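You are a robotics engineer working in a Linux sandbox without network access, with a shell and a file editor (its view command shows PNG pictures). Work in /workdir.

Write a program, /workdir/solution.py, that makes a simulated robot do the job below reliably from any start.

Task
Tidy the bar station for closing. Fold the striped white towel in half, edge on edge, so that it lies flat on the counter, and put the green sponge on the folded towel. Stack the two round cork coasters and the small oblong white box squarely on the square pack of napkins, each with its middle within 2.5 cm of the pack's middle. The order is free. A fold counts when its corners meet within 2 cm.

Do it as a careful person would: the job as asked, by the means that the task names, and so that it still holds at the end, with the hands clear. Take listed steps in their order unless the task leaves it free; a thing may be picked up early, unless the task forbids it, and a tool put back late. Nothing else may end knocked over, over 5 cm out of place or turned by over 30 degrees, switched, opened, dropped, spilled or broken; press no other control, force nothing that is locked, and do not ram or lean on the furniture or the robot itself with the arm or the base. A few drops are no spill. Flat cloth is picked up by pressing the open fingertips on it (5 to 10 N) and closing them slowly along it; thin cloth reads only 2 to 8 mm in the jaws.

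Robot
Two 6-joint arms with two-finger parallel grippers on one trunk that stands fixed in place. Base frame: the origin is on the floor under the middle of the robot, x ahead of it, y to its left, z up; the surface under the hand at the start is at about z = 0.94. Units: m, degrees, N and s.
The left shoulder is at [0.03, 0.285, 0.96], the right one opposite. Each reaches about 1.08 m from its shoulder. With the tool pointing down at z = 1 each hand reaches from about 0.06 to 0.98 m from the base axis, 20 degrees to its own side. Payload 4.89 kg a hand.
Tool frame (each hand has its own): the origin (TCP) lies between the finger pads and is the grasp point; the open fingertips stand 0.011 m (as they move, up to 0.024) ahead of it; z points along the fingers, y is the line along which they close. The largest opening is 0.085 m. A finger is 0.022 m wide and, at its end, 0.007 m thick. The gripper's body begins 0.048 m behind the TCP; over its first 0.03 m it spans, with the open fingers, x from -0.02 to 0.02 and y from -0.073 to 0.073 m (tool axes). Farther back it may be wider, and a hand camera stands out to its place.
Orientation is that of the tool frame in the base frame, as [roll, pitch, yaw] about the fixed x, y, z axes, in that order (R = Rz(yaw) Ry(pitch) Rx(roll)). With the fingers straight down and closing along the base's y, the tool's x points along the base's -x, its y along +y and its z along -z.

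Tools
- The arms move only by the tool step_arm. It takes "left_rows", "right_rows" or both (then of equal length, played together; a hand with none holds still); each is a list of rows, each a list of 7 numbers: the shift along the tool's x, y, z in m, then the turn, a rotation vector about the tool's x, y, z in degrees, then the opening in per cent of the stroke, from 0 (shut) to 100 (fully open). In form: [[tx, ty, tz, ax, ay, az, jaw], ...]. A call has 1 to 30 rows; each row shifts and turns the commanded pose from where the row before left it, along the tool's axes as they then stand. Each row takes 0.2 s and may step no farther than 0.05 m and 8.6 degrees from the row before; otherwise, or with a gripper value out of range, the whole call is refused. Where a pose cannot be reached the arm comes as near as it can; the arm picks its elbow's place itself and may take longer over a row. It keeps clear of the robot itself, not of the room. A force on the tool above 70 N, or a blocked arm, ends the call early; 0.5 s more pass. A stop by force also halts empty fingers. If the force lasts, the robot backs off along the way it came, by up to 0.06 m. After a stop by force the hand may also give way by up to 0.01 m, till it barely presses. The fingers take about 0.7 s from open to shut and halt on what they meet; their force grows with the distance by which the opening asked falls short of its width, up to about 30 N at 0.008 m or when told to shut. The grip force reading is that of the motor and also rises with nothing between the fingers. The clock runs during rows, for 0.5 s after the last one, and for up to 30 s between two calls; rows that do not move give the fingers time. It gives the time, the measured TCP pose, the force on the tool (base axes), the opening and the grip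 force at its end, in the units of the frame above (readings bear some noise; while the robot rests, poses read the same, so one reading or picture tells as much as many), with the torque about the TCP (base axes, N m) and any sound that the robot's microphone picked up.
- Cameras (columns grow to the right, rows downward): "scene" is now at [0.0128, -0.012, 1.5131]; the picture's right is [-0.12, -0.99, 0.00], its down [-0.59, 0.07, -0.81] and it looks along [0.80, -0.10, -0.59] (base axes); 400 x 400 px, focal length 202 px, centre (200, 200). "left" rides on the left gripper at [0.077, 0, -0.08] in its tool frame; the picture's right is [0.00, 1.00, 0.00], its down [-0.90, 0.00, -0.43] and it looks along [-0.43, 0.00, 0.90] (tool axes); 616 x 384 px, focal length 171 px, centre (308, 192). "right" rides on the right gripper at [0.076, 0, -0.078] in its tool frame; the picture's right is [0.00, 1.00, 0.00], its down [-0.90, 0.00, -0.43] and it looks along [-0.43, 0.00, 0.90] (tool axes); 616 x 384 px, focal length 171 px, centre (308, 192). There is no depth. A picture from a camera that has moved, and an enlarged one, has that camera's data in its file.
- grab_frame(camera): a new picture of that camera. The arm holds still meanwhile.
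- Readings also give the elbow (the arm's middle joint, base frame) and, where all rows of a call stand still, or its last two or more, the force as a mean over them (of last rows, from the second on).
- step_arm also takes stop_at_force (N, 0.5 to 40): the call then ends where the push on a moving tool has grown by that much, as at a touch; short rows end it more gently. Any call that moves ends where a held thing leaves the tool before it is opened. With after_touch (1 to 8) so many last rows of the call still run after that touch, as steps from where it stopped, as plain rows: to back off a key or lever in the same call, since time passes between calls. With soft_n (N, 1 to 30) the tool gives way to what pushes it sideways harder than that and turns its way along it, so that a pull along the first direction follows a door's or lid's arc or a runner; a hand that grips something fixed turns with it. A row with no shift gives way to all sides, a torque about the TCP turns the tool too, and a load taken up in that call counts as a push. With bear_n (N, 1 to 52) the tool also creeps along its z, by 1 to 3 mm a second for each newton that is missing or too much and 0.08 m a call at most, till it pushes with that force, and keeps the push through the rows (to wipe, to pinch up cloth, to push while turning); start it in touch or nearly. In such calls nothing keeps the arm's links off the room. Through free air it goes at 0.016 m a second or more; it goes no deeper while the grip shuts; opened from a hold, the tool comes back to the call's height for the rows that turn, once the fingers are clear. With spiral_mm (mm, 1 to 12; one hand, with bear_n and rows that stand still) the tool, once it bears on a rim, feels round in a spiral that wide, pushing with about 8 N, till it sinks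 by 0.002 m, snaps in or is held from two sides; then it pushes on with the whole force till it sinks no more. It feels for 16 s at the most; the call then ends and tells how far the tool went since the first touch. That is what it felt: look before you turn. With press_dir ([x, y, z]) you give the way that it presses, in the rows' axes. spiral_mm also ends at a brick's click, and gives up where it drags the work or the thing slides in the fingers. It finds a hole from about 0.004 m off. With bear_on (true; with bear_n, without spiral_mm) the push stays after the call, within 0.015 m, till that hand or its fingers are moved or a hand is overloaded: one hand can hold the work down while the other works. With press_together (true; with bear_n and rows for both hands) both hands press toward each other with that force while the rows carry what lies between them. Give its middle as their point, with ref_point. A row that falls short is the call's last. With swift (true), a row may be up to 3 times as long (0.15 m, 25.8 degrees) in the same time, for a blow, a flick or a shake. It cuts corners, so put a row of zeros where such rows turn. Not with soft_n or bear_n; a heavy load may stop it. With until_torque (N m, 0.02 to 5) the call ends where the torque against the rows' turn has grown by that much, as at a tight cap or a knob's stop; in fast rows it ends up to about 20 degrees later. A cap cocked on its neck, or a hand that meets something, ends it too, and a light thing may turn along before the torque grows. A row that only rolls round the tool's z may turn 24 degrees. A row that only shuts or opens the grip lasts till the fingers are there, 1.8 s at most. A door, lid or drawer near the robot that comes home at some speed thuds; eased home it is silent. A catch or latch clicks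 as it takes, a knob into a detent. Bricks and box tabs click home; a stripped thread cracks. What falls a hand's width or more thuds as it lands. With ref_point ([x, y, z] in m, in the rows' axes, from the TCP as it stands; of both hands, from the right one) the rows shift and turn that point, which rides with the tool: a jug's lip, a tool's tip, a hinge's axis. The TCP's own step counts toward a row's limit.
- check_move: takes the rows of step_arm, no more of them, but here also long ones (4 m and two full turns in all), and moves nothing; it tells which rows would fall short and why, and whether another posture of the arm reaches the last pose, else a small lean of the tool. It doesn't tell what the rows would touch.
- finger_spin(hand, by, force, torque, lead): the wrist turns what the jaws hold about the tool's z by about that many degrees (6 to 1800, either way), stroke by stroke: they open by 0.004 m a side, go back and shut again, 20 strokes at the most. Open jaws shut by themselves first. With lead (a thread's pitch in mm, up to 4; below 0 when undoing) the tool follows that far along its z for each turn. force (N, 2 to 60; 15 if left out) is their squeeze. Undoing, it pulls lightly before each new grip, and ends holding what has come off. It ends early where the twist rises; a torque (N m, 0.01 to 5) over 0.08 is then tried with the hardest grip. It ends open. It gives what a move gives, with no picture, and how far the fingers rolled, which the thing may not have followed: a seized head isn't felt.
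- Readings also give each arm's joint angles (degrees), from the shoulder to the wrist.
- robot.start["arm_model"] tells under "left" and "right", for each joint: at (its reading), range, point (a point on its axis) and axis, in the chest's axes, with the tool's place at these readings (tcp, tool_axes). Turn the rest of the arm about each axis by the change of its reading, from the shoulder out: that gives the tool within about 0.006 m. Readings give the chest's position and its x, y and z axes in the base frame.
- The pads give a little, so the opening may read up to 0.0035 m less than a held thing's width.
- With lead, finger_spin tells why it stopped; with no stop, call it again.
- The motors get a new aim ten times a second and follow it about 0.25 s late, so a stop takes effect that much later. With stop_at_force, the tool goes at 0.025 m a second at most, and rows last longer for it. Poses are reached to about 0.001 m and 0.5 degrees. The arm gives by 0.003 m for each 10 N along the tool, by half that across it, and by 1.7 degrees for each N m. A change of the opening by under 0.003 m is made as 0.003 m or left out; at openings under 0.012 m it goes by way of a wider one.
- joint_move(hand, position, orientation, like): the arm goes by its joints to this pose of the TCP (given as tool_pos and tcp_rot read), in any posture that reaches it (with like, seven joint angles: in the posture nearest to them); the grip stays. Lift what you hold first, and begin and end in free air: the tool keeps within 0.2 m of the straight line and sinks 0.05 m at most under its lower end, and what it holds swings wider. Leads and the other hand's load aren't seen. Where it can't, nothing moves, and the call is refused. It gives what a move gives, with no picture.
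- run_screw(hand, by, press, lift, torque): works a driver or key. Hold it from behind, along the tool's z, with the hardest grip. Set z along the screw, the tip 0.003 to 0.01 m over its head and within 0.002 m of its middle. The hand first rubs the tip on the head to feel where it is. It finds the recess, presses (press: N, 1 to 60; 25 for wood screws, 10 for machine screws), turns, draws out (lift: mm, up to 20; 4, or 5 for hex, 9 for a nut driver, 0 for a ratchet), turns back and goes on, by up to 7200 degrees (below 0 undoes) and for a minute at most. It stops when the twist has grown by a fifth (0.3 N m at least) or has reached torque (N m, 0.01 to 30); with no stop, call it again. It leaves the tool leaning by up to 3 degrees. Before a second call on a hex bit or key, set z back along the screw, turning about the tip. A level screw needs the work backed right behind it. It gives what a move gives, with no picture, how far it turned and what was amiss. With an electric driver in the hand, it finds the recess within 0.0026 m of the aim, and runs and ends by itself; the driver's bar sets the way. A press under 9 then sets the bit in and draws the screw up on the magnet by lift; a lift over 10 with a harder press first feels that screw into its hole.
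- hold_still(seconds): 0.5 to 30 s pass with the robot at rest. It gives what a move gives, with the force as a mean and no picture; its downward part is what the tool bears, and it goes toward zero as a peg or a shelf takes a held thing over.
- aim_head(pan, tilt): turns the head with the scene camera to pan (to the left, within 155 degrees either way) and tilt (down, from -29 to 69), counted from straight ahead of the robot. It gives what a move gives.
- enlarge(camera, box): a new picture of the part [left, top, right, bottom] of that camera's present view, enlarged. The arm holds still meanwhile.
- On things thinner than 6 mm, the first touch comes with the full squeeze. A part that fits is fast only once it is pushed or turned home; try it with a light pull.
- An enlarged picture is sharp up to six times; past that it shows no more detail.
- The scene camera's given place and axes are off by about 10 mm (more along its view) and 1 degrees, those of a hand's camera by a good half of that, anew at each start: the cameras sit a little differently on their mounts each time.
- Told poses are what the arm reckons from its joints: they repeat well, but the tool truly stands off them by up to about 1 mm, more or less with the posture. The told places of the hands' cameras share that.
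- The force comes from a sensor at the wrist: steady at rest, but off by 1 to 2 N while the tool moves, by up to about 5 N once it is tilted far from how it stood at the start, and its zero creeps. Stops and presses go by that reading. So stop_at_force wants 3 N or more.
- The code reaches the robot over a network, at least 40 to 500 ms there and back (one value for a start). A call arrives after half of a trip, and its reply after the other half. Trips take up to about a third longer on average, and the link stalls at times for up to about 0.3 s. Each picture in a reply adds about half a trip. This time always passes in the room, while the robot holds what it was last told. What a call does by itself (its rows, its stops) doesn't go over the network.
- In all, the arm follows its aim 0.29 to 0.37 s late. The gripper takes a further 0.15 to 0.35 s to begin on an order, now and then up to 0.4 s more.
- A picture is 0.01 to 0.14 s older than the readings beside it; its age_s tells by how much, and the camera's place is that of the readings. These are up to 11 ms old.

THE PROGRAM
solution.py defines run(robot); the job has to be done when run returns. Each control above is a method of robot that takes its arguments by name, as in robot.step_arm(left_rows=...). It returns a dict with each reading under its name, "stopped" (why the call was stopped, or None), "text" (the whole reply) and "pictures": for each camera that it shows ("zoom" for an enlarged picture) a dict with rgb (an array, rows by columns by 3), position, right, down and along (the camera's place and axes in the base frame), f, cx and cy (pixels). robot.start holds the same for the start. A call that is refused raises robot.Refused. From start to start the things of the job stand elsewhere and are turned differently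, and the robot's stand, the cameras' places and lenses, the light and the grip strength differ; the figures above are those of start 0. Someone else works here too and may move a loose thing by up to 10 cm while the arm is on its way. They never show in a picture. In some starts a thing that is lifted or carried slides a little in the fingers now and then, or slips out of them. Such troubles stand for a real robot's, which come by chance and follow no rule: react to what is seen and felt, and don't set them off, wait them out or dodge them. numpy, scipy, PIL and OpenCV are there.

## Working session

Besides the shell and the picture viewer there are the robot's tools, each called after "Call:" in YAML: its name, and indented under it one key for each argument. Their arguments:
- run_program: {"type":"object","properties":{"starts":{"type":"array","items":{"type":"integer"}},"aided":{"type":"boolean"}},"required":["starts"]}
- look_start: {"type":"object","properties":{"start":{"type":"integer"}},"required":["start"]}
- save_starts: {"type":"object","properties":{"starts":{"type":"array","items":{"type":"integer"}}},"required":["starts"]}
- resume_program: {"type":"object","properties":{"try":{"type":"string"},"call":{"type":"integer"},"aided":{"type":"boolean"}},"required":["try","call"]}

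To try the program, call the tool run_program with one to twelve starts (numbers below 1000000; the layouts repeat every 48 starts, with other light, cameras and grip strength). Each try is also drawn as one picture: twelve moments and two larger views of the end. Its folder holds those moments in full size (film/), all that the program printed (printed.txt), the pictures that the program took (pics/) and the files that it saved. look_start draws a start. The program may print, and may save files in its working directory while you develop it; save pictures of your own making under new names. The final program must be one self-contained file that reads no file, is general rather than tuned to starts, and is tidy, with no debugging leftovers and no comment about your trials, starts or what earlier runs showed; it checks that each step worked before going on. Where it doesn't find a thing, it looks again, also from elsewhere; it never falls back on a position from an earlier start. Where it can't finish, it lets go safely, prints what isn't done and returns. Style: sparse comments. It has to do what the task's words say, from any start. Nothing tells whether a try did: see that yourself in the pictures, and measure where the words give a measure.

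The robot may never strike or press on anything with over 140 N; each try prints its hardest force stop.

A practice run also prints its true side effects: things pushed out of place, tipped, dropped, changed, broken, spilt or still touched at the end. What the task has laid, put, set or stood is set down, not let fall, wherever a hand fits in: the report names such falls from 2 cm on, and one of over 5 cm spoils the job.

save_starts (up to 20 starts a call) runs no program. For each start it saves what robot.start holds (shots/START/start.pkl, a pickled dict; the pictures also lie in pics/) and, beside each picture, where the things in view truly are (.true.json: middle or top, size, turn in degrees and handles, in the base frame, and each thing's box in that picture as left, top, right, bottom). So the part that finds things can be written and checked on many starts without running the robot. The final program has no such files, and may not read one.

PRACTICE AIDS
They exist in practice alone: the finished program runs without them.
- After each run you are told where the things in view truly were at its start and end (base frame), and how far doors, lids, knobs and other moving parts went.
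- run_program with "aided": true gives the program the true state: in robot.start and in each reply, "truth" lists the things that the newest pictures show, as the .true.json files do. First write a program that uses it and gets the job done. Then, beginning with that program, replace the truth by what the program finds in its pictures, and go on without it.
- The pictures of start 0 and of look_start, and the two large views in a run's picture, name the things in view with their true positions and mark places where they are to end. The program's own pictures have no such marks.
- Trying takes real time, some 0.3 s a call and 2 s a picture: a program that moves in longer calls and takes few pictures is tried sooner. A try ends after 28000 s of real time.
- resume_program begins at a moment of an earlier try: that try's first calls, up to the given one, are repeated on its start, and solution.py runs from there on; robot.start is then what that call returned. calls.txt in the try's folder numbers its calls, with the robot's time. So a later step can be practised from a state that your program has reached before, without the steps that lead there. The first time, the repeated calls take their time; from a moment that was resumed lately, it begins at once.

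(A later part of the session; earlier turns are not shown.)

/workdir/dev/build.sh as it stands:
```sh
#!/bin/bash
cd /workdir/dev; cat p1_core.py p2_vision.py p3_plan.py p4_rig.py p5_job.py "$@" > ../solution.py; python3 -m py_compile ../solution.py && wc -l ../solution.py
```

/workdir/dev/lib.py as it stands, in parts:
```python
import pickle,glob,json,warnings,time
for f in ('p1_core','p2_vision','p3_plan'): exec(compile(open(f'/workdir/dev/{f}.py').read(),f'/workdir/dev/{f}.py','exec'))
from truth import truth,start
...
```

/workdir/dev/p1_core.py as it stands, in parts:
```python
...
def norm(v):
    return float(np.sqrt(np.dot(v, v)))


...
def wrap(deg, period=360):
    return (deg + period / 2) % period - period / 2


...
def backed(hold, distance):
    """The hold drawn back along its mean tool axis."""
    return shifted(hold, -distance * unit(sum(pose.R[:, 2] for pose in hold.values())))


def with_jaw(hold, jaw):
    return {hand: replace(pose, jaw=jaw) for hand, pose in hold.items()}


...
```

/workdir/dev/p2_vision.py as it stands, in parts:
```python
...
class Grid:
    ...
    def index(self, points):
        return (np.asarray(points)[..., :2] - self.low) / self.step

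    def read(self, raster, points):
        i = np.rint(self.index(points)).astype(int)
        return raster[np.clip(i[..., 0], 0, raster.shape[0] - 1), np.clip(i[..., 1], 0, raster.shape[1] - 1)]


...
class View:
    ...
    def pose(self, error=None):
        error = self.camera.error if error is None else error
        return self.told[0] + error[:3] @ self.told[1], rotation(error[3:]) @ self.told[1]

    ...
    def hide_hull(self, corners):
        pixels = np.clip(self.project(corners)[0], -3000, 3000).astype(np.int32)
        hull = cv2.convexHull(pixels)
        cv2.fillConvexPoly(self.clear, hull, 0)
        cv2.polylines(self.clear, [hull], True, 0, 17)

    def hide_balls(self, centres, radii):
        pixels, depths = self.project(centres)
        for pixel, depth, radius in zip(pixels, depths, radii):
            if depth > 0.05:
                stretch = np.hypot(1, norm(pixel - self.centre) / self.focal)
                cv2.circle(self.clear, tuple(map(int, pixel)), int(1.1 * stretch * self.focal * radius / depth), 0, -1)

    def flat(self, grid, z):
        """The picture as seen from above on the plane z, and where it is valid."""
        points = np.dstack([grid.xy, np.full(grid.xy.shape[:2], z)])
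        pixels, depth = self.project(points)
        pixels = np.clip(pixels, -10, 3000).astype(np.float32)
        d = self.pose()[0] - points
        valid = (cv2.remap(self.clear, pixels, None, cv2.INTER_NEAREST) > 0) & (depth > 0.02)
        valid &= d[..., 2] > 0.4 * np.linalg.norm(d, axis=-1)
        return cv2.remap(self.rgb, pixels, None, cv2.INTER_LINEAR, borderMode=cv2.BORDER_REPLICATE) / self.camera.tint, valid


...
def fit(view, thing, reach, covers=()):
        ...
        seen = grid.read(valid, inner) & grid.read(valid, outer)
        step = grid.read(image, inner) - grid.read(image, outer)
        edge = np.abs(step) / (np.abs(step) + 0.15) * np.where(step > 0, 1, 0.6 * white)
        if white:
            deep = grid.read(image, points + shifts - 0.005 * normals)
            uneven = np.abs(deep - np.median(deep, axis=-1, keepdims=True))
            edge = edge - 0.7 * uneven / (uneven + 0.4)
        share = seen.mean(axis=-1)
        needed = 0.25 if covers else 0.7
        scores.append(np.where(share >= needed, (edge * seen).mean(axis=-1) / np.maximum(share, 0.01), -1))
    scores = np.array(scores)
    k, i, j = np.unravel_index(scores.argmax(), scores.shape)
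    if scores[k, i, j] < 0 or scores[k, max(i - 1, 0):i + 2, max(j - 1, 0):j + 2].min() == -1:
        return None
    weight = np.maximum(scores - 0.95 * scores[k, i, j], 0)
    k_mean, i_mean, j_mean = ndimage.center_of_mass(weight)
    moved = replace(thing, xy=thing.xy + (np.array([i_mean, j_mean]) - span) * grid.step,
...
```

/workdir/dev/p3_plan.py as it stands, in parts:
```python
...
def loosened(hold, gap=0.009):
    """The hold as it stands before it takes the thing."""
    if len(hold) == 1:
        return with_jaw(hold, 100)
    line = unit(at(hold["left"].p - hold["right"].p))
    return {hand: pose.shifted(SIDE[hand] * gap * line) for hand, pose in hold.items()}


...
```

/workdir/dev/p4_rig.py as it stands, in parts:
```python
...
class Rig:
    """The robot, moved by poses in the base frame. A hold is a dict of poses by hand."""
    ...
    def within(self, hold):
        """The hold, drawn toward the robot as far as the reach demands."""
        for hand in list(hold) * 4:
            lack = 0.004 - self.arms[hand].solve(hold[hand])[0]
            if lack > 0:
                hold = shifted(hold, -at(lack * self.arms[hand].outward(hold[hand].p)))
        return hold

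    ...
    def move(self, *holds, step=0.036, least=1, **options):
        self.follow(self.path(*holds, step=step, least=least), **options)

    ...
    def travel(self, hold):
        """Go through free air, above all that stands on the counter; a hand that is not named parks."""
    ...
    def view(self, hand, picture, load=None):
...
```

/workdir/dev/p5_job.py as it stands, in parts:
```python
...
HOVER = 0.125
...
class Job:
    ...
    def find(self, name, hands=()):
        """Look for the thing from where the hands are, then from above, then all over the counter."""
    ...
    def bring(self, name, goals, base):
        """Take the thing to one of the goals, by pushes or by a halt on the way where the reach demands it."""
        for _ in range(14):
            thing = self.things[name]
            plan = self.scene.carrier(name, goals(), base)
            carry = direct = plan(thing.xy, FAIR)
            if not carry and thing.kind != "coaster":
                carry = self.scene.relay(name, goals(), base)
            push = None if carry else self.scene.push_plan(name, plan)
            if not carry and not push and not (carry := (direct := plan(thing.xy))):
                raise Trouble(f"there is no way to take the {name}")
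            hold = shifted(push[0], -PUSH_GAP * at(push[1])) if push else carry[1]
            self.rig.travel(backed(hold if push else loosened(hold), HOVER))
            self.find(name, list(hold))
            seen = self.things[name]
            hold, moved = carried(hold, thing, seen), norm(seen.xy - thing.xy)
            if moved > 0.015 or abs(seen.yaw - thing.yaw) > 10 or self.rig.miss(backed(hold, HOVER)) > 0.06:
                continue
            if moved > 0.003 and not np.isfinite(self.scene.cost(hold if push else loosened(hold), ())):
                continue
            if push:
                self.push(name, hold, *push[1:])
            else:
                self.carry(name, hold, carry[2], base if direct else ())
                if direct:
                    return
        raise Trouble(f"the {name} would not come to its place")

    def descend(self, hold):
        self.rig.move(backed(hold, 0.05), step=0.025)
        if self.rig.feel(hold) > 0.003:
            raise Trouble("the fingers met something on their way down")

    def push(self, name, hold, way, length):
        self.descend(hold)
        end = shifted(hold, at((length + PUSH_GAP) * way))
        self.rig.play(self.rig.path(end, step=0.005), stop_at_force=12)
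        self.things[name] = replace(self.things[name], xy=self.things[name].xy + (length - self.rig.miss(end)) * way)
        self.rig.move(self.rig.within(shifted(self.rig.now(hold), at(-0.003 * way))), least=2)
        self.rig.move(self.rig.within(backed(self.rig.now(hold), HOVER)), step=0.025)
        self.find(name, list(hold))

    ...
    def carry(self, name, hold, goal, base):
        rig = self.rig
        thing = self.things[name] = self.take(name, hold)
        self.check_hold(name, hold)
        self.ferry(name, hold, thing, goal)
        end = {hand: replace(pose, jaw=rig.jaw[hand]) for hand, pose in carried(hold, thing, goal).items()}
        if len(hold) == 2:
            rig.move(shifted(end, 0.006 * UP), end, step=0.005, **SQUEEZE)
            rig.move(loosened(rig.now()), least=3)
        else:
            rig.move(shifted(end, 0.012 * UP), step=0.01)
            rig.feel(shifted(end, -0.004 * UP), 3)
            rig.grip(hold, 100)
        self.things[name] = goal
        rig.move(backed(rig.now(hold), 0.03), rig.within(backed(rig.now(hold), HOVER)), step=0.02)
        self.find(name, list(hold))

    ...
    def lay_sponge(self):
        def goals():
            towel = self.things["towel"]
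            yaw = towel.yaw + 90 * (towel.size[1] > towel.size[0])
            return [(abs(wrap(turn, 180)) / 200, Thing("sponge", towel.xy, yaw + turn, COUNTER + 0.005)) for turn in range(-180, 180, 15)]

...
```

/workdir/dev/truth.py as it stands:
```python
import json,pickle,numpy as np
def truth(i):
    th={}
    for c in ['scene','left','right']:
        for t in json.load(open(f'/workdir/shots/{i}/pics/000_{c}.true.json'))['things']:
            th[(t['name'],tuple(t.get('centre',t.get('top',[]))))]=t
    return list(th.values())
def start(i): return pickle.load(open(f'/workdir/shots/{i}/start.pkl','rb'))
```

```bash
cd /workdir; wc -l dev/p[1-5]*.py; cut -c1-220 runs/011_start1/log.txt | sed -n 8,105p
```

```text
  209 dev/p1_core.py
  267 dev/p2_vision.py
  253 dev/p3_plan.py
  126 dev/p4_rig.py
  302 dev/p5_job.py
 1157 total
  -> corners [[0.462,0.378],[0.46,0.074],[0.738,0.072],[0.742,0.372]] [[0.739, 0.074, 0.941], [0.742, 0.375, 0.941], [0.458, 0.383, 0.941], [0.456, 0.082, 0.943]] 0.943
see_towel
  -> corners [[0.458,0.382],[0.454,0.082],[0.738,0.076],[0.74,0.374]] [[0.739, 0.074, 0.941], [0.742, 0.375, 0.941], [0.458, 0.383, 0.941], [0.456, 0.082, 0.943]] 0.943
see_towel
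  -> corners [[0.458,0.382],[0.454,0.082],[0.738,0.076],[0.74,0.374]] [[0.739, 0.074, 0.941], [0.742, 0.375, 0.941], [0.458, 0.383, 0.941], [0.456, 0.082, 0.943]] 0.943
fold
  #16 t=36 25s n=24 l[0.6,0.348,1.086] F[-0.5,-0.4,0.2] w47.2 g0 r[0.596,0.108,1.086] F[0.7,-0.1,0.3] w47.2 g0 
see_towel
  -> corners [[0.458,0.384],[0.448,0.078],[0.738,0.074],[0.74,0.374]] [[0.739, 0.074, 0.941], [0.742, 0.375, 0.941], [0.458, 0.383, 0.941], [0.456, 0.082, 0.943]] 0.943
pinch
  #19 t=40 6s n=7 l[0.599,0.349,0.981] F[-0.2,-0.2,0.4] w47.2 g0 r[0.594,0.106,0.981] F[1.1,-0.1,0.2] w47.2 g0 
  #20 t=42 7s n=6 stop_at_force=4 l[0.599,0.349,0.963] F[0.,0.2,1.2] w47.2 g0 STOP stopped in row 6 (left hand): the force on the tool changed by as much as was asked; the commanded pose now lies on the row's line, as fa
  #21 t=44 12s n=6 stop_at_force=4 r[0.594,0.106,0.963] F[0.8,-0.4,1.1] w47.2 g0 STOP stopped in row 6 (right hand): the force on the tool changed by as much as was asked; the commanded pose now lies on the row's line, a
  #22 t=45 8s n=3 bear_n=7 l[0.6,0.349,0.962] F[-0.8,-0.1,6.9] w47.6 g0 r[0.593,0.106,0.963] F[0.5,-1.1,7.9] w47.6 g2 
  #23 t=53 60s n=8 bear_n=7 l[0.599,0.348,0.965] F[-1.2,0.2,6.8] w2.4 g7 r[0.594,0.107,0.966] F[0.3,-0.2,6.9] w2.4 g19 
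lay
  #24 t=57 25s n=13 l[0.655,0.349,1.109] F[-2.,0.3,-0.2] w2.4 g7 r[0.651,0.104,1.108] F[1.5,2.2,-1.4] w2.4 g19 
  #25 t=61 30s n=17 l[0.51,0.351,0.973] F[-1.2,0.5,0.] w2.4 g7 r[0.504,0.108,0.974] F[1.9,1.7,-0.8] w2.4 g18 
  #26 t=63 12s n=4 l[0.51,0.351,0.974] F[-1.3,0.6,0.2] w25.2 g0 r[0.504,0.108,0.974] F[2.,1.5,-1.1] w25.2 g0 
  #27 t=65 7s n=6 l[0.476,0.351,1.022] F[-1.8,0.6,0.1] w25.2 g0 r[0.47,0.108,1.024] F[1.6,1.2,-1.8] w25.2 g0 
  #28 t=68 5s n=10 l[0.595,0.362,1.17] F[-0.4,-0.2,0.] w84.8 g0 r[0.595,0.101,1.17] F[1.,-0.2,0.2] w85.2 g0 
see_towel
  -> corners [[0.506,0.388],[0.498,0.082],[0.64,0.074],[0.646,0.378]] [[0.64, 0.073, 0.943], [0.646, 0.375, 0.943], [0.638, 0.381, 0.941], [0.633, 0.08, 0.941]] 0.95
lay_sponge
bring sponge
  #31 t=74 8s n=19 l[0.923,0.305,1.092] F[-1.,0.,0.] w84.8 g0 r[0.361,-0.4,1.199] F[0.9,-0.3,-0.5] w85.2 g0 
find sponge
spot sponge
     refine sponge [0.953,0.299] r0.012 0.79 n1
     refine sponge [0.953,0.299] r0.008 0.78 n1
     refine sponge [0.953,0.299] r0.004 0.79 n1
  -> True [0.953,0.299] yaw 169 foot 0.940 true [0.952, 0.298, 0.956] tilt None err 1.6
carry sponge
take sponge
  #33 t=76 5s n=5 l[0.94,0.301,1.017] F[-0.7,0.2,0.] w84.8 g0 
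  #34 t=80 10s n=13 stop_at_force=4 l[0.95,0.3,0.969] F[-0.9,-0.2,0.5] w84.8 g0 
  #35 t=82 12s n=6 l[0.95,0.3,0.971] F[-1.,0.2,3.5] w47.6 g7 
ferry sponge
  #36 t=87 27s n=21 l[0.573,0.234,0.994] F[0.5,0.5,0.3] w47.2 g6 
  #37 t=89 8s n=2 l[0.573,0.235,0.986] F[-0.5,0.2,0.4] w47.2 g6 
  #38 t=90 12s n=5 stop_at_force=3 l[0.573,0.235,0.975] F[-0.4,0.3,1.7] w47.2 g6 STOP stopped in row 5 (left hand): the force on the tool changed by as much as was asked; the commanded pose now lies on the row's line, as
  #39 t=92 8s n=4 l[0.573,0.235,0.975] F[-0.3,0.,0.3] w85.2 g0 
  #40 t=95 4s n=8 l[0.559,0.258,1.097] F[0.,-0.3,-0.3] w85.2 g0 
find sponge
spot sponge
     refine sponge [0.573,0.233] r0.012 0.00 n0
  -> False [0.573,0.233] yaw 119 foot 0.945 true [0.574, 0.233, 0.958] tilt None err 0.8
  #42 t=100 6s n=19 l[0.573,0.363,1.171] F[-0.4,0.1,-0.4] w85.2 g0 r[0.573,0.103,1.17] F[1.1,0.1,-0.1] w85.2 g0 
spot sponge
     refine sponge [0.575,0.23] r0.012 0.81 n1
     refine sponge [0.575,0.229] r0.008 0.81 n1
     refine sponge [0.575,0.233] r0.008 0.81 n1
     refine sponge [0.575,0.23] r0.004 0.81 n1
  -> True [0.575,0.23] yaw 119 foot 0.945 true [0.574, 0.233, 0.958] tilt None err 3.1
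pile
find pack
  #45 t=107 6s n=17 l[0.866,-0.019,1.169] F[-1.8,0.2,0.3] w85.2 g0 r[0.867,-0.278,1.169] F[1.,0.1,-0.7] w85.2 g0 
spot pack
     refine pack [0.867,-0.148] r0.012 0.72 n1
     refine pack [0.867,-0.149] r0.008 0.72 n1
     refine pack [0.817,0.043] r0.008 0.06 n1
     refine pack [0.795,-0.262] r0.008 0.23 n1
     refine pack [0.867,-0.149] r0.004 0.72 n1
  -> True [0.867,-0.149] yaw 42 foot 0.940 true [0.867, -0.147, 0.96] tilt 0 err 1.6
bring second coaster
  #48 t=112 9s n=14 l[0.508,-0.132,1.072] F[-1.6,0.4,0.] w0.0 g20 r[0.484,-0.275,1.071] F[1.5,0.7,-0.9] w0.0 g18 
find second coaster
spot second coaster
     refine coaster [0.568,-0.217] r0.012 0.00 n0
     refine coaster [0.573,-0.207] r0.008 0.00 n0
     refine coaster [0.585,-0.237] r0.008 0.00 n0
     refine coaster [0.581,-0.173] r0.008 0.07 n1
  -> False [0.568,-0.217] yaw 0 foot 0.940 true [0.568, -0.216, 0.943] tilt 0 err 0.9
  #51 t=115 7s n=9 l[0.568,-0.086,1.17] F[-0.5,0.1,0.2] w85.2 g0 r[0.569,-0.347,1.17] F[0.5,-0.3,-0.2] w85.2 g0 
spot second coaster
     refine coaster [0.567,-0.216] r0.012 0.79 n1
     refine coaster [0.567,-0.216] r0.008 0.79 n1
     refine coaster [0.567,-0.216] r0.004 0.79 n1
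  -> True [0.567,-0.216] yaw 0 foot 0.940 true [0.568, -0.216, 0.943] tilt 0 err 1.2
  #54 t=119 7s n=8 l[0.519,-0.135,1.078] F[-1.5,0.4,0.5] w0.0 g20 r[0.493,-0.277,1.077] F[1.1,0.4,-1.1] w0.0 g18 
find second coaster
spot second coaster
     refine coaster [0.567,-0.216] r0.012 0.00 n0
  -> False [0.567,-0.216] yaw 0 foot 0.940 true [0.568, -0.216, 0.943] tilt 0 err 1.2
  #57 t=122 6s n=8 l[0.567,-0.086,1.17] F[-0.3,-0.1,0.] w84.8 g0 r[0.567,-0.347,1.17] F[0.3,0.2,-0.5] w84.8 g0 
spot second coaster
     refine coaster [0.567,-0.216] r0.012 0.79 n1
     refine coaster [0.567,-0.216] r0.008 0.79 n1
     refine coaster [0.567,-0.216] r0.004 0.79 n1
  -> True [0.567,-0.216] yaw 0 foot 0.940 true [0.568, -0.216, 0.943] tilt 0 err 1.5
  #60 t=126 4s n=8 l[0.518,-0.135,1.078] F[-1.7,0.4,0.5] w0.0 g18 r[0.493,-0.276,1.077] F[1.2,0.,-0.8] w0.0 g20 
find second coaster
spot second coaster
     refine coaster [0.567,-0.216] r0.012 0.00 n0
  -> False [0.567,-0.216] yaw 0 foot 0.940 true [0.568, -0.216, 0.943] tilt 0 err 1.5
  #63 t=129 5s n=8 l[0.567,-0.087,1.169] F[-0.2,0.3,0.] w85.2 g0 r[0.566,-0.346,1.17] F[0.3,-0.7,-0.4] w85.2 g0 
spot second coaster
     refine coaster [0.566,-0.216] r0.012 0.79 n1
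```

View /workdir/runs/011_start1/film.png

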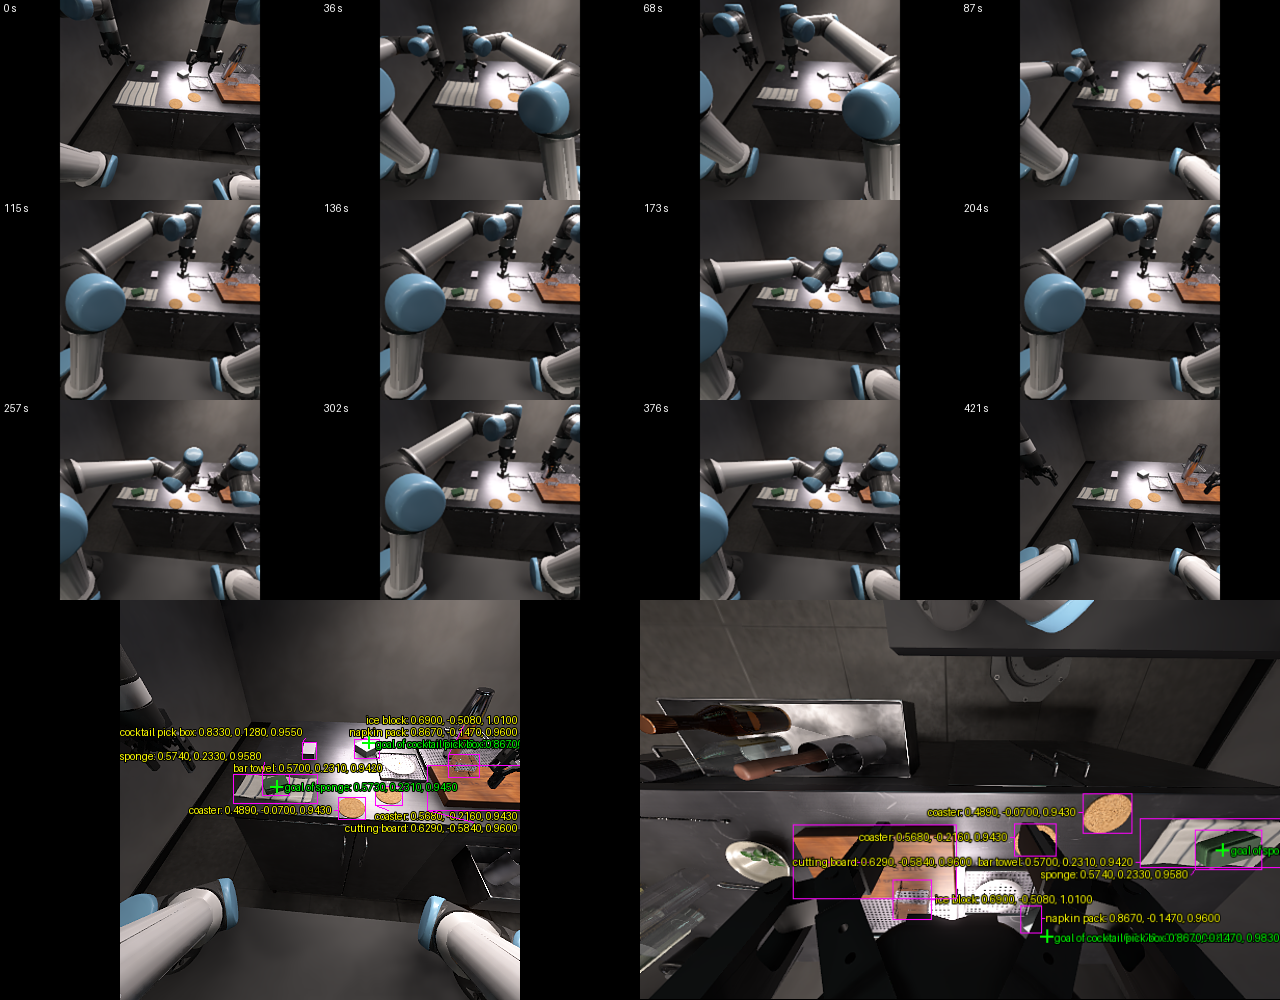

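```bash
cd /workdir/dev; sed -i "s/('p1_core','p2_vision','p3_plan')/('p1_core','p2_vision','p3_plan','p4_rig','p5_job')/" lib.py; cat >> lib.py <<'E'
class FakeRobot:
    def __init__(s,st): s.start=st
def runviews(run,ns=None):
    """views of a run, by call number"""
    d=glob.glob(f'/workdir/runs/{run}*')[0]; P=pickle.load(open(d+'/pics.pkl','rb')); rig=Rig(FakeRobot(start(0))); out={}
    for l in P:
        if ns and l['n'] not in ns: continue
        f=glob.glob(f"{d}/pics/{l['n']:03d}_{l['hand']}.png")
        if not f: continue
        rig.state=l['state']; out[l['n']]=rig.view(l['hand'],dict(l['pic'],rgb=cv2.imread(f[0])[...,::-1]))
    return out
def showviews(V,cols=2,out='/workdir/m1.png',mask=True):
    ims=[]
    for v in V:
        im=v.rgb.copy()
        if mask: im[cv2.morphologyEx(v.clear,cv2.MORPH_GRADIENT,np.ones((2,2)))>0]=[255,0,0]
        ims.append(im)
    while len(ims)%cols: ims.append(ims[0]*0)
    cv2.imwrite(out,np.vstack([np.hstack(ims[k:k+cols]) for k in range(0,len(ims),cols)])[...,::-1].clip(0,255).astype('u1'))
E
python3 -c "
from lib import *
V=runviews('011',(17,29,41,43,49,50)); print(V.keys()); showviews(V.values())"
```

```text
dict_keys([])Traceback (most recent call last):
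  File "<string>", line 3, in <module>
    V=runviews('011',(17,29,41,43,49,50)); print(V.keys()); showviews(V.values())
                                                            ~~~~~~~~~^^^^^^^^^^^^
  File "/workdir/dev/lib.py", line 52, in showviews
    cv2.imwrite(out,np.vstack([np.hstack(ims[k:k+cols]) for k in range(0,len(ims),cols)])[...,::-1].clip(0,255).astype('u1'))
                    ~~~~~~~~~^^^^^^^^^^^^^^^^^^^^^^^^^^^^^^^^^^^^^^^^^^^^^^^^^^^^^^^^^^^^
    return _nx.concatenate(arrs, 0, dtype=dtype, casting=casting)
           ~~~~~~~~~~~~~~~^^^^^^^^^^^^^^^^^^^^^^^^^^^^^^^^^^^^^^^
ValueError: need at least one array to concatenate
```

View /workdir/m1.png

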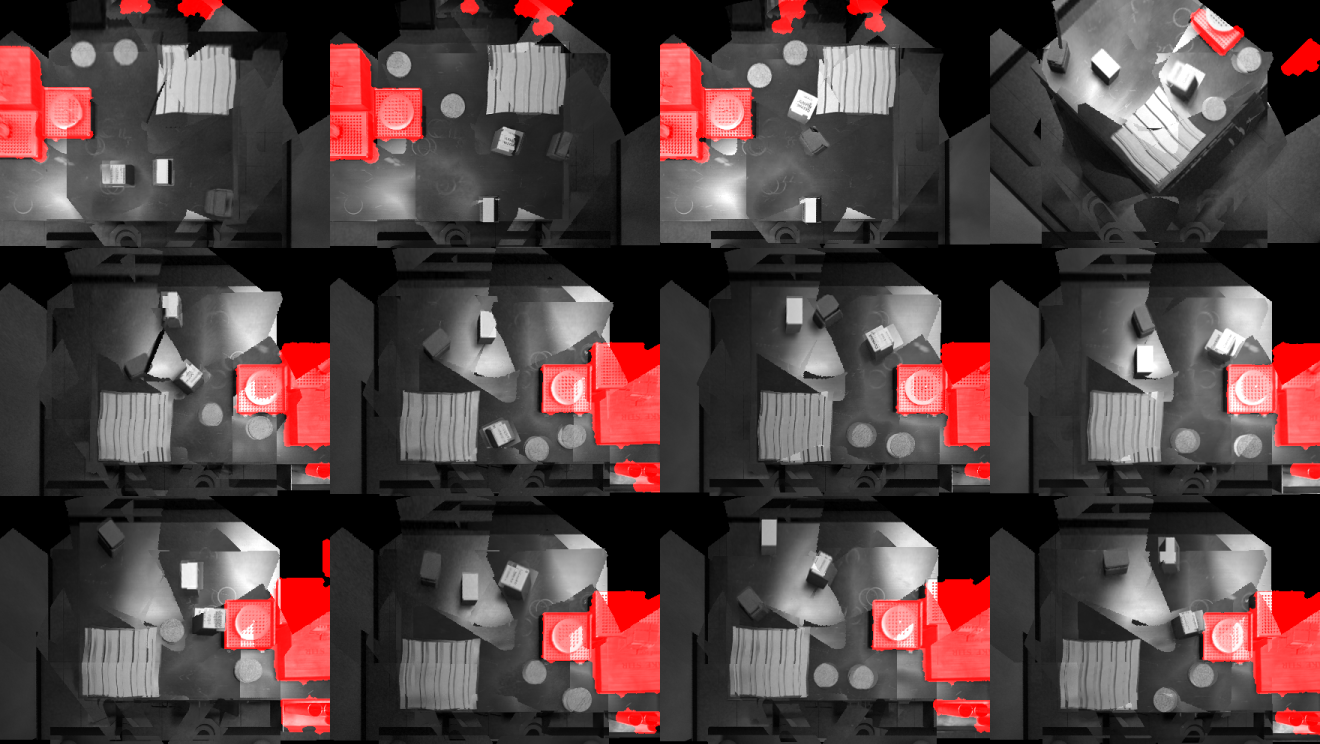

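```bash
cd /workdir/runs/011_start1; ls; ls pics | grep png | tr '\n' ' ' | cut -c1-1500; echo; head -12 calls.txt | cut -c1-150; du -sh .; df -h /workdir | tail -1
```

```text
calls.txt
film
film.png
log.txt
pics
pics.pkl
printed.txt
solution.py
000_left.png 000_right.png 000_scene.png 002_left.png 003_right.png 006_left.png 007_right.png 009_left.png 010_right.png 013_left.png 014_right.png 016_left.png 017_right.png 020_left.png 021_right.png 036_left.png 037_right.png 040_left.png 052_left.png 055_left.png 056_right.png 059_left.png 060_right.png 062_left.png 063_right.png 066_left.png 067_right.png 069_left.png 070_right.png 073_left.png 074_right.png 076_left.png 077_right.png 080_left.png 081_right.png 083_left.png 084_right.png 087_left.png 088_right.png 090_left.png 091_right.png 093_left.png 094_right.png 097_left.png 098_right.png 100_left.png 101_right.png 104_left.png 105_right.png 107_left.png 108_right.png 110_left.png 111_right.png 114_left.png 115_right.png 117_left.png 118_right.png 120_left.png 121_right.png 124_left.png 125_right.png 127_left.png 128_right.png 130_left.png 131_right.png 134_left.png 135_right.png 137_left.png 138_right.png 140_left.png 141_right.png 144_left.png 145_right.png 147_left.png 148_right.png 150_left.png 151_right.png 153_left.png 155_right.png 159_left.png 160_right.png 163_left.png 164_right.png 166_left.png 167_right.png 169_left.png 170_right.png 172_left.png 173_right.png 176_left.png 177_right.png 179_left.png 180_right.png 182_left.png 183_right.png 185_left.png 186_right.png 189_left.png 190_right.png 192_left.png 193_right.png 195_left.png 196_right.png 198_left.png 199_right.png 202_left.png 203_right.png 205_left.png 206_right.png 208_left.png 209_right.png 21

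1 1.9 s step_arm
2 2.1 s grab_frame
3 2.5 s grab_frame
4 6.4 s step_arm
5 6.6 s grab_frame
6 6.9 s grab_frame
7 9.9 s step_arm
8 10.1 s grab_frame
9 10.4 s grab_frame
10 13.7 s step_arm
11 14.0 s grab_frame
12 14.3 s grab_frame
63M	.
/dev/vda        252G  1.8G   80G   3% /
```

```bash
cd /workdir/dev; python3 - <<'E'
s=open('lib.py').read()
s=s.replace('''    for l in P:
        if ns and l['n'] not in ns: continue
        f=glob.glob(f"{d}/pics/{l['n']:03d}_{l['hand']}.png")
        if not f: continue
''','''    F=sorted((f for f in glob.glob(d+'/pics/*.png') if '/000_' not in f),key=lambda f:int(f.split('/')[-1].split('_')[0]))
    for l,f in zip(P,F):
        if ns and l['n'] not in ns: continue
        f=[f]
''')
open('lib.py','w').write(s)
E
python3 -c "
from lib import *
V=runviews('011',(17,29,41,43,49,50)); print(V.keys()); showviews(V.values())"
```

```text
dict_keys([17, 29, 41, 43, 49, 50])
```

View /workdir/m1.png

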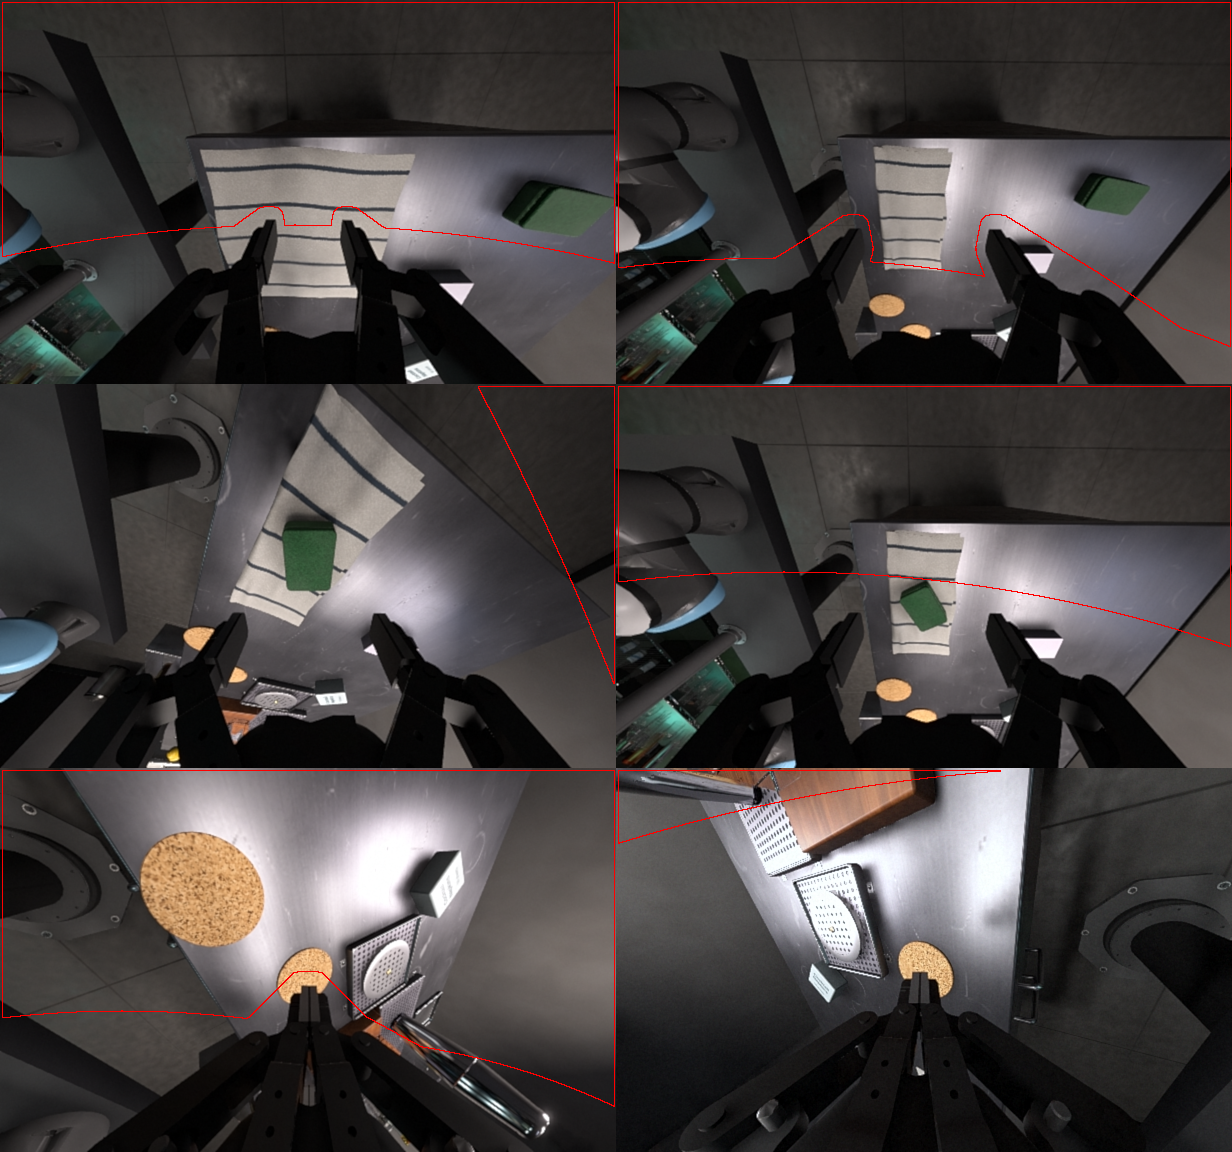

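```bash
cd /workdir/dev; python3 - <<'E'
s=open('p2_vision.py').read()
old=s[s.index('    def hide_balls('):s.index('    def flat(')]
s=s.replace(old,'''    def hide_balls(self, centres, radii):
        position, axes = self.pose()
        pixels = np.dstack(np.meshgrid(*map(np.arange, self.clear.shape[::-1])))
        rays = np.dstack([(pixels - self.centre) / self.focal, np.ones(self.clear.shape)])
        rays /= np.linalg.norm(rays, axis=-1, keepdims=True)
        for centre, radius in zip((centres - position) @ axes.T, radii + 0.012):
            self.clear[rays @ centre > np.sqrt(max(centre @ centre - radius ** 2, 0))] = 0

''')
s=s.replace("cv2.polylines(self.clear, [hull], True, 0, 17)","cv2.polylines(self.clear, [hull], True, 0, 9 if self.camera.error.any() else 17)")
s=s.replace("needed = 0.25 if covers else 0.7","needed = 0.25 if covers else 0.7 if white else 0.6")
open('p2_vision.py','w').write(s)
s=open('p5_job.py').read()
s=s.replace("self.rig.travel(backed(hold if push else loosened(hold), HOVER))","self.rig.travel(with_jaw(backed(hold if push else loosened(hold), HOVER), 100))")
s=s.replace("        self.rig.move(backed(hold, 0.05), step=0.025)\n","        self.rig.move(backed(hold, 0.05), least=4)\n")
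s=s.replace("        self.rig.move(self.rig.within(backed(self.rig.now(hold), HOVER)), step=0.025)\n        self.find(name, list(hold))","        self.withdraw(name, list(hold))")
s=s.replace("""        rig.move(backed(rig.now(hold), 0.03), rig.within(backed(rig.now(hold), HOVER)), step=0.02)
        self.find(name, list(hold))""","        self.withdraw(name, list(hold))")
s=s.replace("    def push(self, name,",'''    def withdraw(self, name, hands):
        """Take the hands up from the thing and see where it lies."""
        now = self.rig.now(hands)
        self.rig.move(backed(now, 0.03), backed(now, 0.06), with_jaw(self.rig.within(backed(now, HOVER)), 100), step=0.018)
        self.find(name, hands)

    def push(self, name,''')
s=s.replace("abs(wrap(turn, 180)) / 200","abs(wrap(turn, 180)) / 100")
open('p5_job.py','w').write(s)
E
./build.sh dbg.py; python3 -c "
from lib import *
V=runviews('011',(17,41,43,50)); showviews(V.values())"
```

```text
1221 ../solution.py
```

Call:
run_program:
  starts: [1,10,33,23]
  aided: true

```text
start 1: the program ran to its end; ended at 189 s after 82 calls; force stops 0; side effects: none; picture: runs/012_start1/film.png
truly, at the start (base frame, m): bar towel middle [0.594, 0.232, 0.941], its own corners [[0.739, 0.074, 0.941], [0.742, 0.375, 0.941], [0.458, 0.383, 0.941], [0.456, 0.082, 0.943]], 100% lying open; mixing counter top [0.81, -0.6, 0.94], turned 90.0 degrees; coaster middle [0.489, -0.07, 0.943], turned 16.0 degrees; napkin pack middle [0.867, -0.147, 0.96], turned 131.0 degrees; coaster middle [0.568, -0.216, 0.943], turned -56.0 degrees; cocktail pick box middle [0.833, 0.128, 0.955], turned 90.0 degrees; sponge middle [0.952, 0.298, 0.956]; rinser plate middle [0.745, -0.288, 0.963], slid to -0.0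 (shut 0.0, open 0.006)
truly, at the end (base frame, m): bar towel middle [0.572, 0.228, 0.943], its own corners [[0.634, 0.066, 0.941], [0.652, 0.366, 0.945], [0.609, 0.379, 0.941], [0.586, 0.082, 0.941]], 50% lying open; mixing counter top [0.81, -0.6, 0.94], turned 90.0 degrees; coaster middle [0.866, -0.149, 0.989], turned 5.0 degrees; napkin pack middle [0.867, -0.147, 0.96], turned 131.0 degrees; coaster middle [0.866, -0.149, 0.983], turned -46.0 degrees; cocktail pick box middle [0.867, -0.149, 1.007], turned 41.0 degrees; sponge middle [0.573, 0.225, 0.959]; ice block middle [0.69, -0.508, 1.01], turned 85.0 degrees; cutting board middle [0.629, -0.584, 0.96], turned 92.0 degrees
truly, parts that move: rinser plate slides from 0 (shut) to 6 (open) mm: -0 at the start, -0 to -0 on the way, -0 at the end

start 10: the program ran to its end; ended at 211 s after 108 calls; force stops 0; side effects: none; picture: runs/012_start10/film.png
truly, at the start (base frame, m): bar towel middle [0.956, -0.131, 0.941], its own corners [[0.81, 0.026, 0.941], [0.808, -0.275, 0.941], [1.092, -0.283, 0.941], [1.094, 0.018, 0.943]], 100% lying open; mixing counter top [0.74, 0.7, 0.94], turned -90.0 degrees; coaster middle [0.843, 0.165, 0.943], turned -18.0 degrees; napkin pack middle [0.688, -0.043, 0.96], turned 73.0 degrees; coaster middle [1.015, 0.386, 0.943], turned -85.0 degrees; cocktail pick box middle [0.422, 0.024, 0.955], turned -90.0 degrees; sponge middle [0.672, -0.265, 0.956]; rinser plate middle [0.805, 0.388, 0.963], slid to -0.0 (shut 0.0, open 0.006)
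truly, at the end (base frame, m): bar towel middle [0.85, -0.127, 0.945], its own corners [[0.892, 0.037, 0.941], [0.904, -0.265, 0.941], [0.923, -0.284, 0.941], [0.894, 0.012, 0.941]], 49% lying open; coaster middle [0.748, 0.048, 0.943], turned -16.0 degrees; napkin pack middle [0.676, -0.043, 0.96], turned 74.0 degrees; coaster middle [1.015, 0.386, 0.943], turned -85.0 degrees; cocktail pick box middle [0.422, 0.024, 0.955], turned -90.0 degrees; sponge middle [0.857, -0.121, 0.959]; small shaker tin middle [0.725, 0.625, 1.183], turned -90.0 degrees
truly, parts that move: rinser plate slides from 0 (shut) to 6 (open) mm: -0 at the start, -0 to -0 on the way, -0 at the end
the first coaster is not in the fingers
the first coaster is not in the fingers
the first coaster is not in the fingers

start 33: the program ran to its end; ended at 249 s after 141 calls; force stops 0; side effects: none; picture: runs/012_start33/film.png
truly, at the start (base frame, m): bar towel middle [0.594, 0.181, 0.941], its own corners [[0.74, 0.023, 0.941], [0.742, 0.325, 0.941], [0.458, 0.333, 0.941], [0.456, 0.032, 0.943]], 100% lying open; coaster middle [0.724, -0.037, 0.943], turned 93.0 degrees; napkin pack middle [0.751, -0.168, 0.96], turned 177.0 degrees; coaster middle [0.562, -0.345, 0.943], turned -102.0 degrees; cocktail pick box middle [0.921, -0.104, 0.955], turned 90.0 degrees; sponge middle [1.081, 0.215, 0.956]; rinser plate middle [0.745, -0.338, 0.963], slid to -0.0 (shut 0.0, open 0.006); ice block middle [0.69, -0.558, 1.01], turned 85.0 degrees
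truly, at the end (base frame, m): bar towel middle [0.569, 0.182, 0.943], its own corners [[0.636, 0.023, 0.941], [0.643, 0.323, 0.941], [0.602, 0.333, 0.941], [0.606, 0.035, 0.942]], 50% lying open; coaster middle [0.748, -0.128, 0.983], turned 101.0 degrees; napkin pack middle [0.754, -0.165, 0.96], turned 178.0 degrees; coaster middle [0.562, -0.345, 0.943], turned -102.0 degrees; cocktail pick box middle [0.921, -0.104, 0.955], turned 90.0 degrees; sponge middle [0.569, 0.18, 0.959]; ice block middle [0.69, -0.558, 1.01], turned 85.0 degrees; cutting board middle [0.629, -0.634, 0.96], turned 92.0 degrees
truly, parts that move: rinser plate slides from 0 (shut) to 6 (open) mm: -0 at the start, -0 to -0 on the way, -0 at the end
the first coaster is not in the fingers
the first coaster is not in the fingers
the pack is not to be found

start 23: the program ran to its end; ended at 353 s after 204 calls; force stops 0; side effects: none; picture: runs/012_start23/film.png
truly, at the start (base frame, m): bar towel middle [0.716, -0.017, 0.941], its own corners [[0.931, -0.026, 0.941], [0.719, 0.189, 0.941], [0.513, -0.006, 0.941], [0.724, -0.221, 0.943]], 100% lying open; coaster middle [0.833, -0.252, 0.943], turned 111.0 degrees; napkin pack middle [0.919, -0.116, 0.96], turned -30.0 degrees; coaster middle [1.033, -0.383, 0.943], turned -3.0 degrees; cocktail pick box middle [0.985, 0.199, 0.955], turned 135.0 degrees
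truly, at the end (base frame, m): bar towel middle [0.697, -0.033, 0.943], its own corners [[0.858, -0.097, 0.941], [0.65, 0.118, 0.941], [0.638, 0.122, 0.941], [0.809, -0.123, 0.941]], 49% lying open; coaster middle [0.906, -0.191, 0.965], turned 114.0 degrees; napkin pack middle [0.923, -0.111, 0.96], turned -30.0 degrees; coaster middle [1.033, -0.383, 0.943], turned -3.0 degrees; cocktail pick box middle [0.985, 0.199, 0.955], turned 135.0 degrees; sponge middle [0.701, -0.041, 0.958]
truly, parts that move: rinser plate slides from 0 (shut) to 6 (open) mm: -0 at the start, -0 to -0 on the way, -0 at the end
the first coaster is not in the fingers
the first coaster is not to be found
the first coaster is not to be found
```

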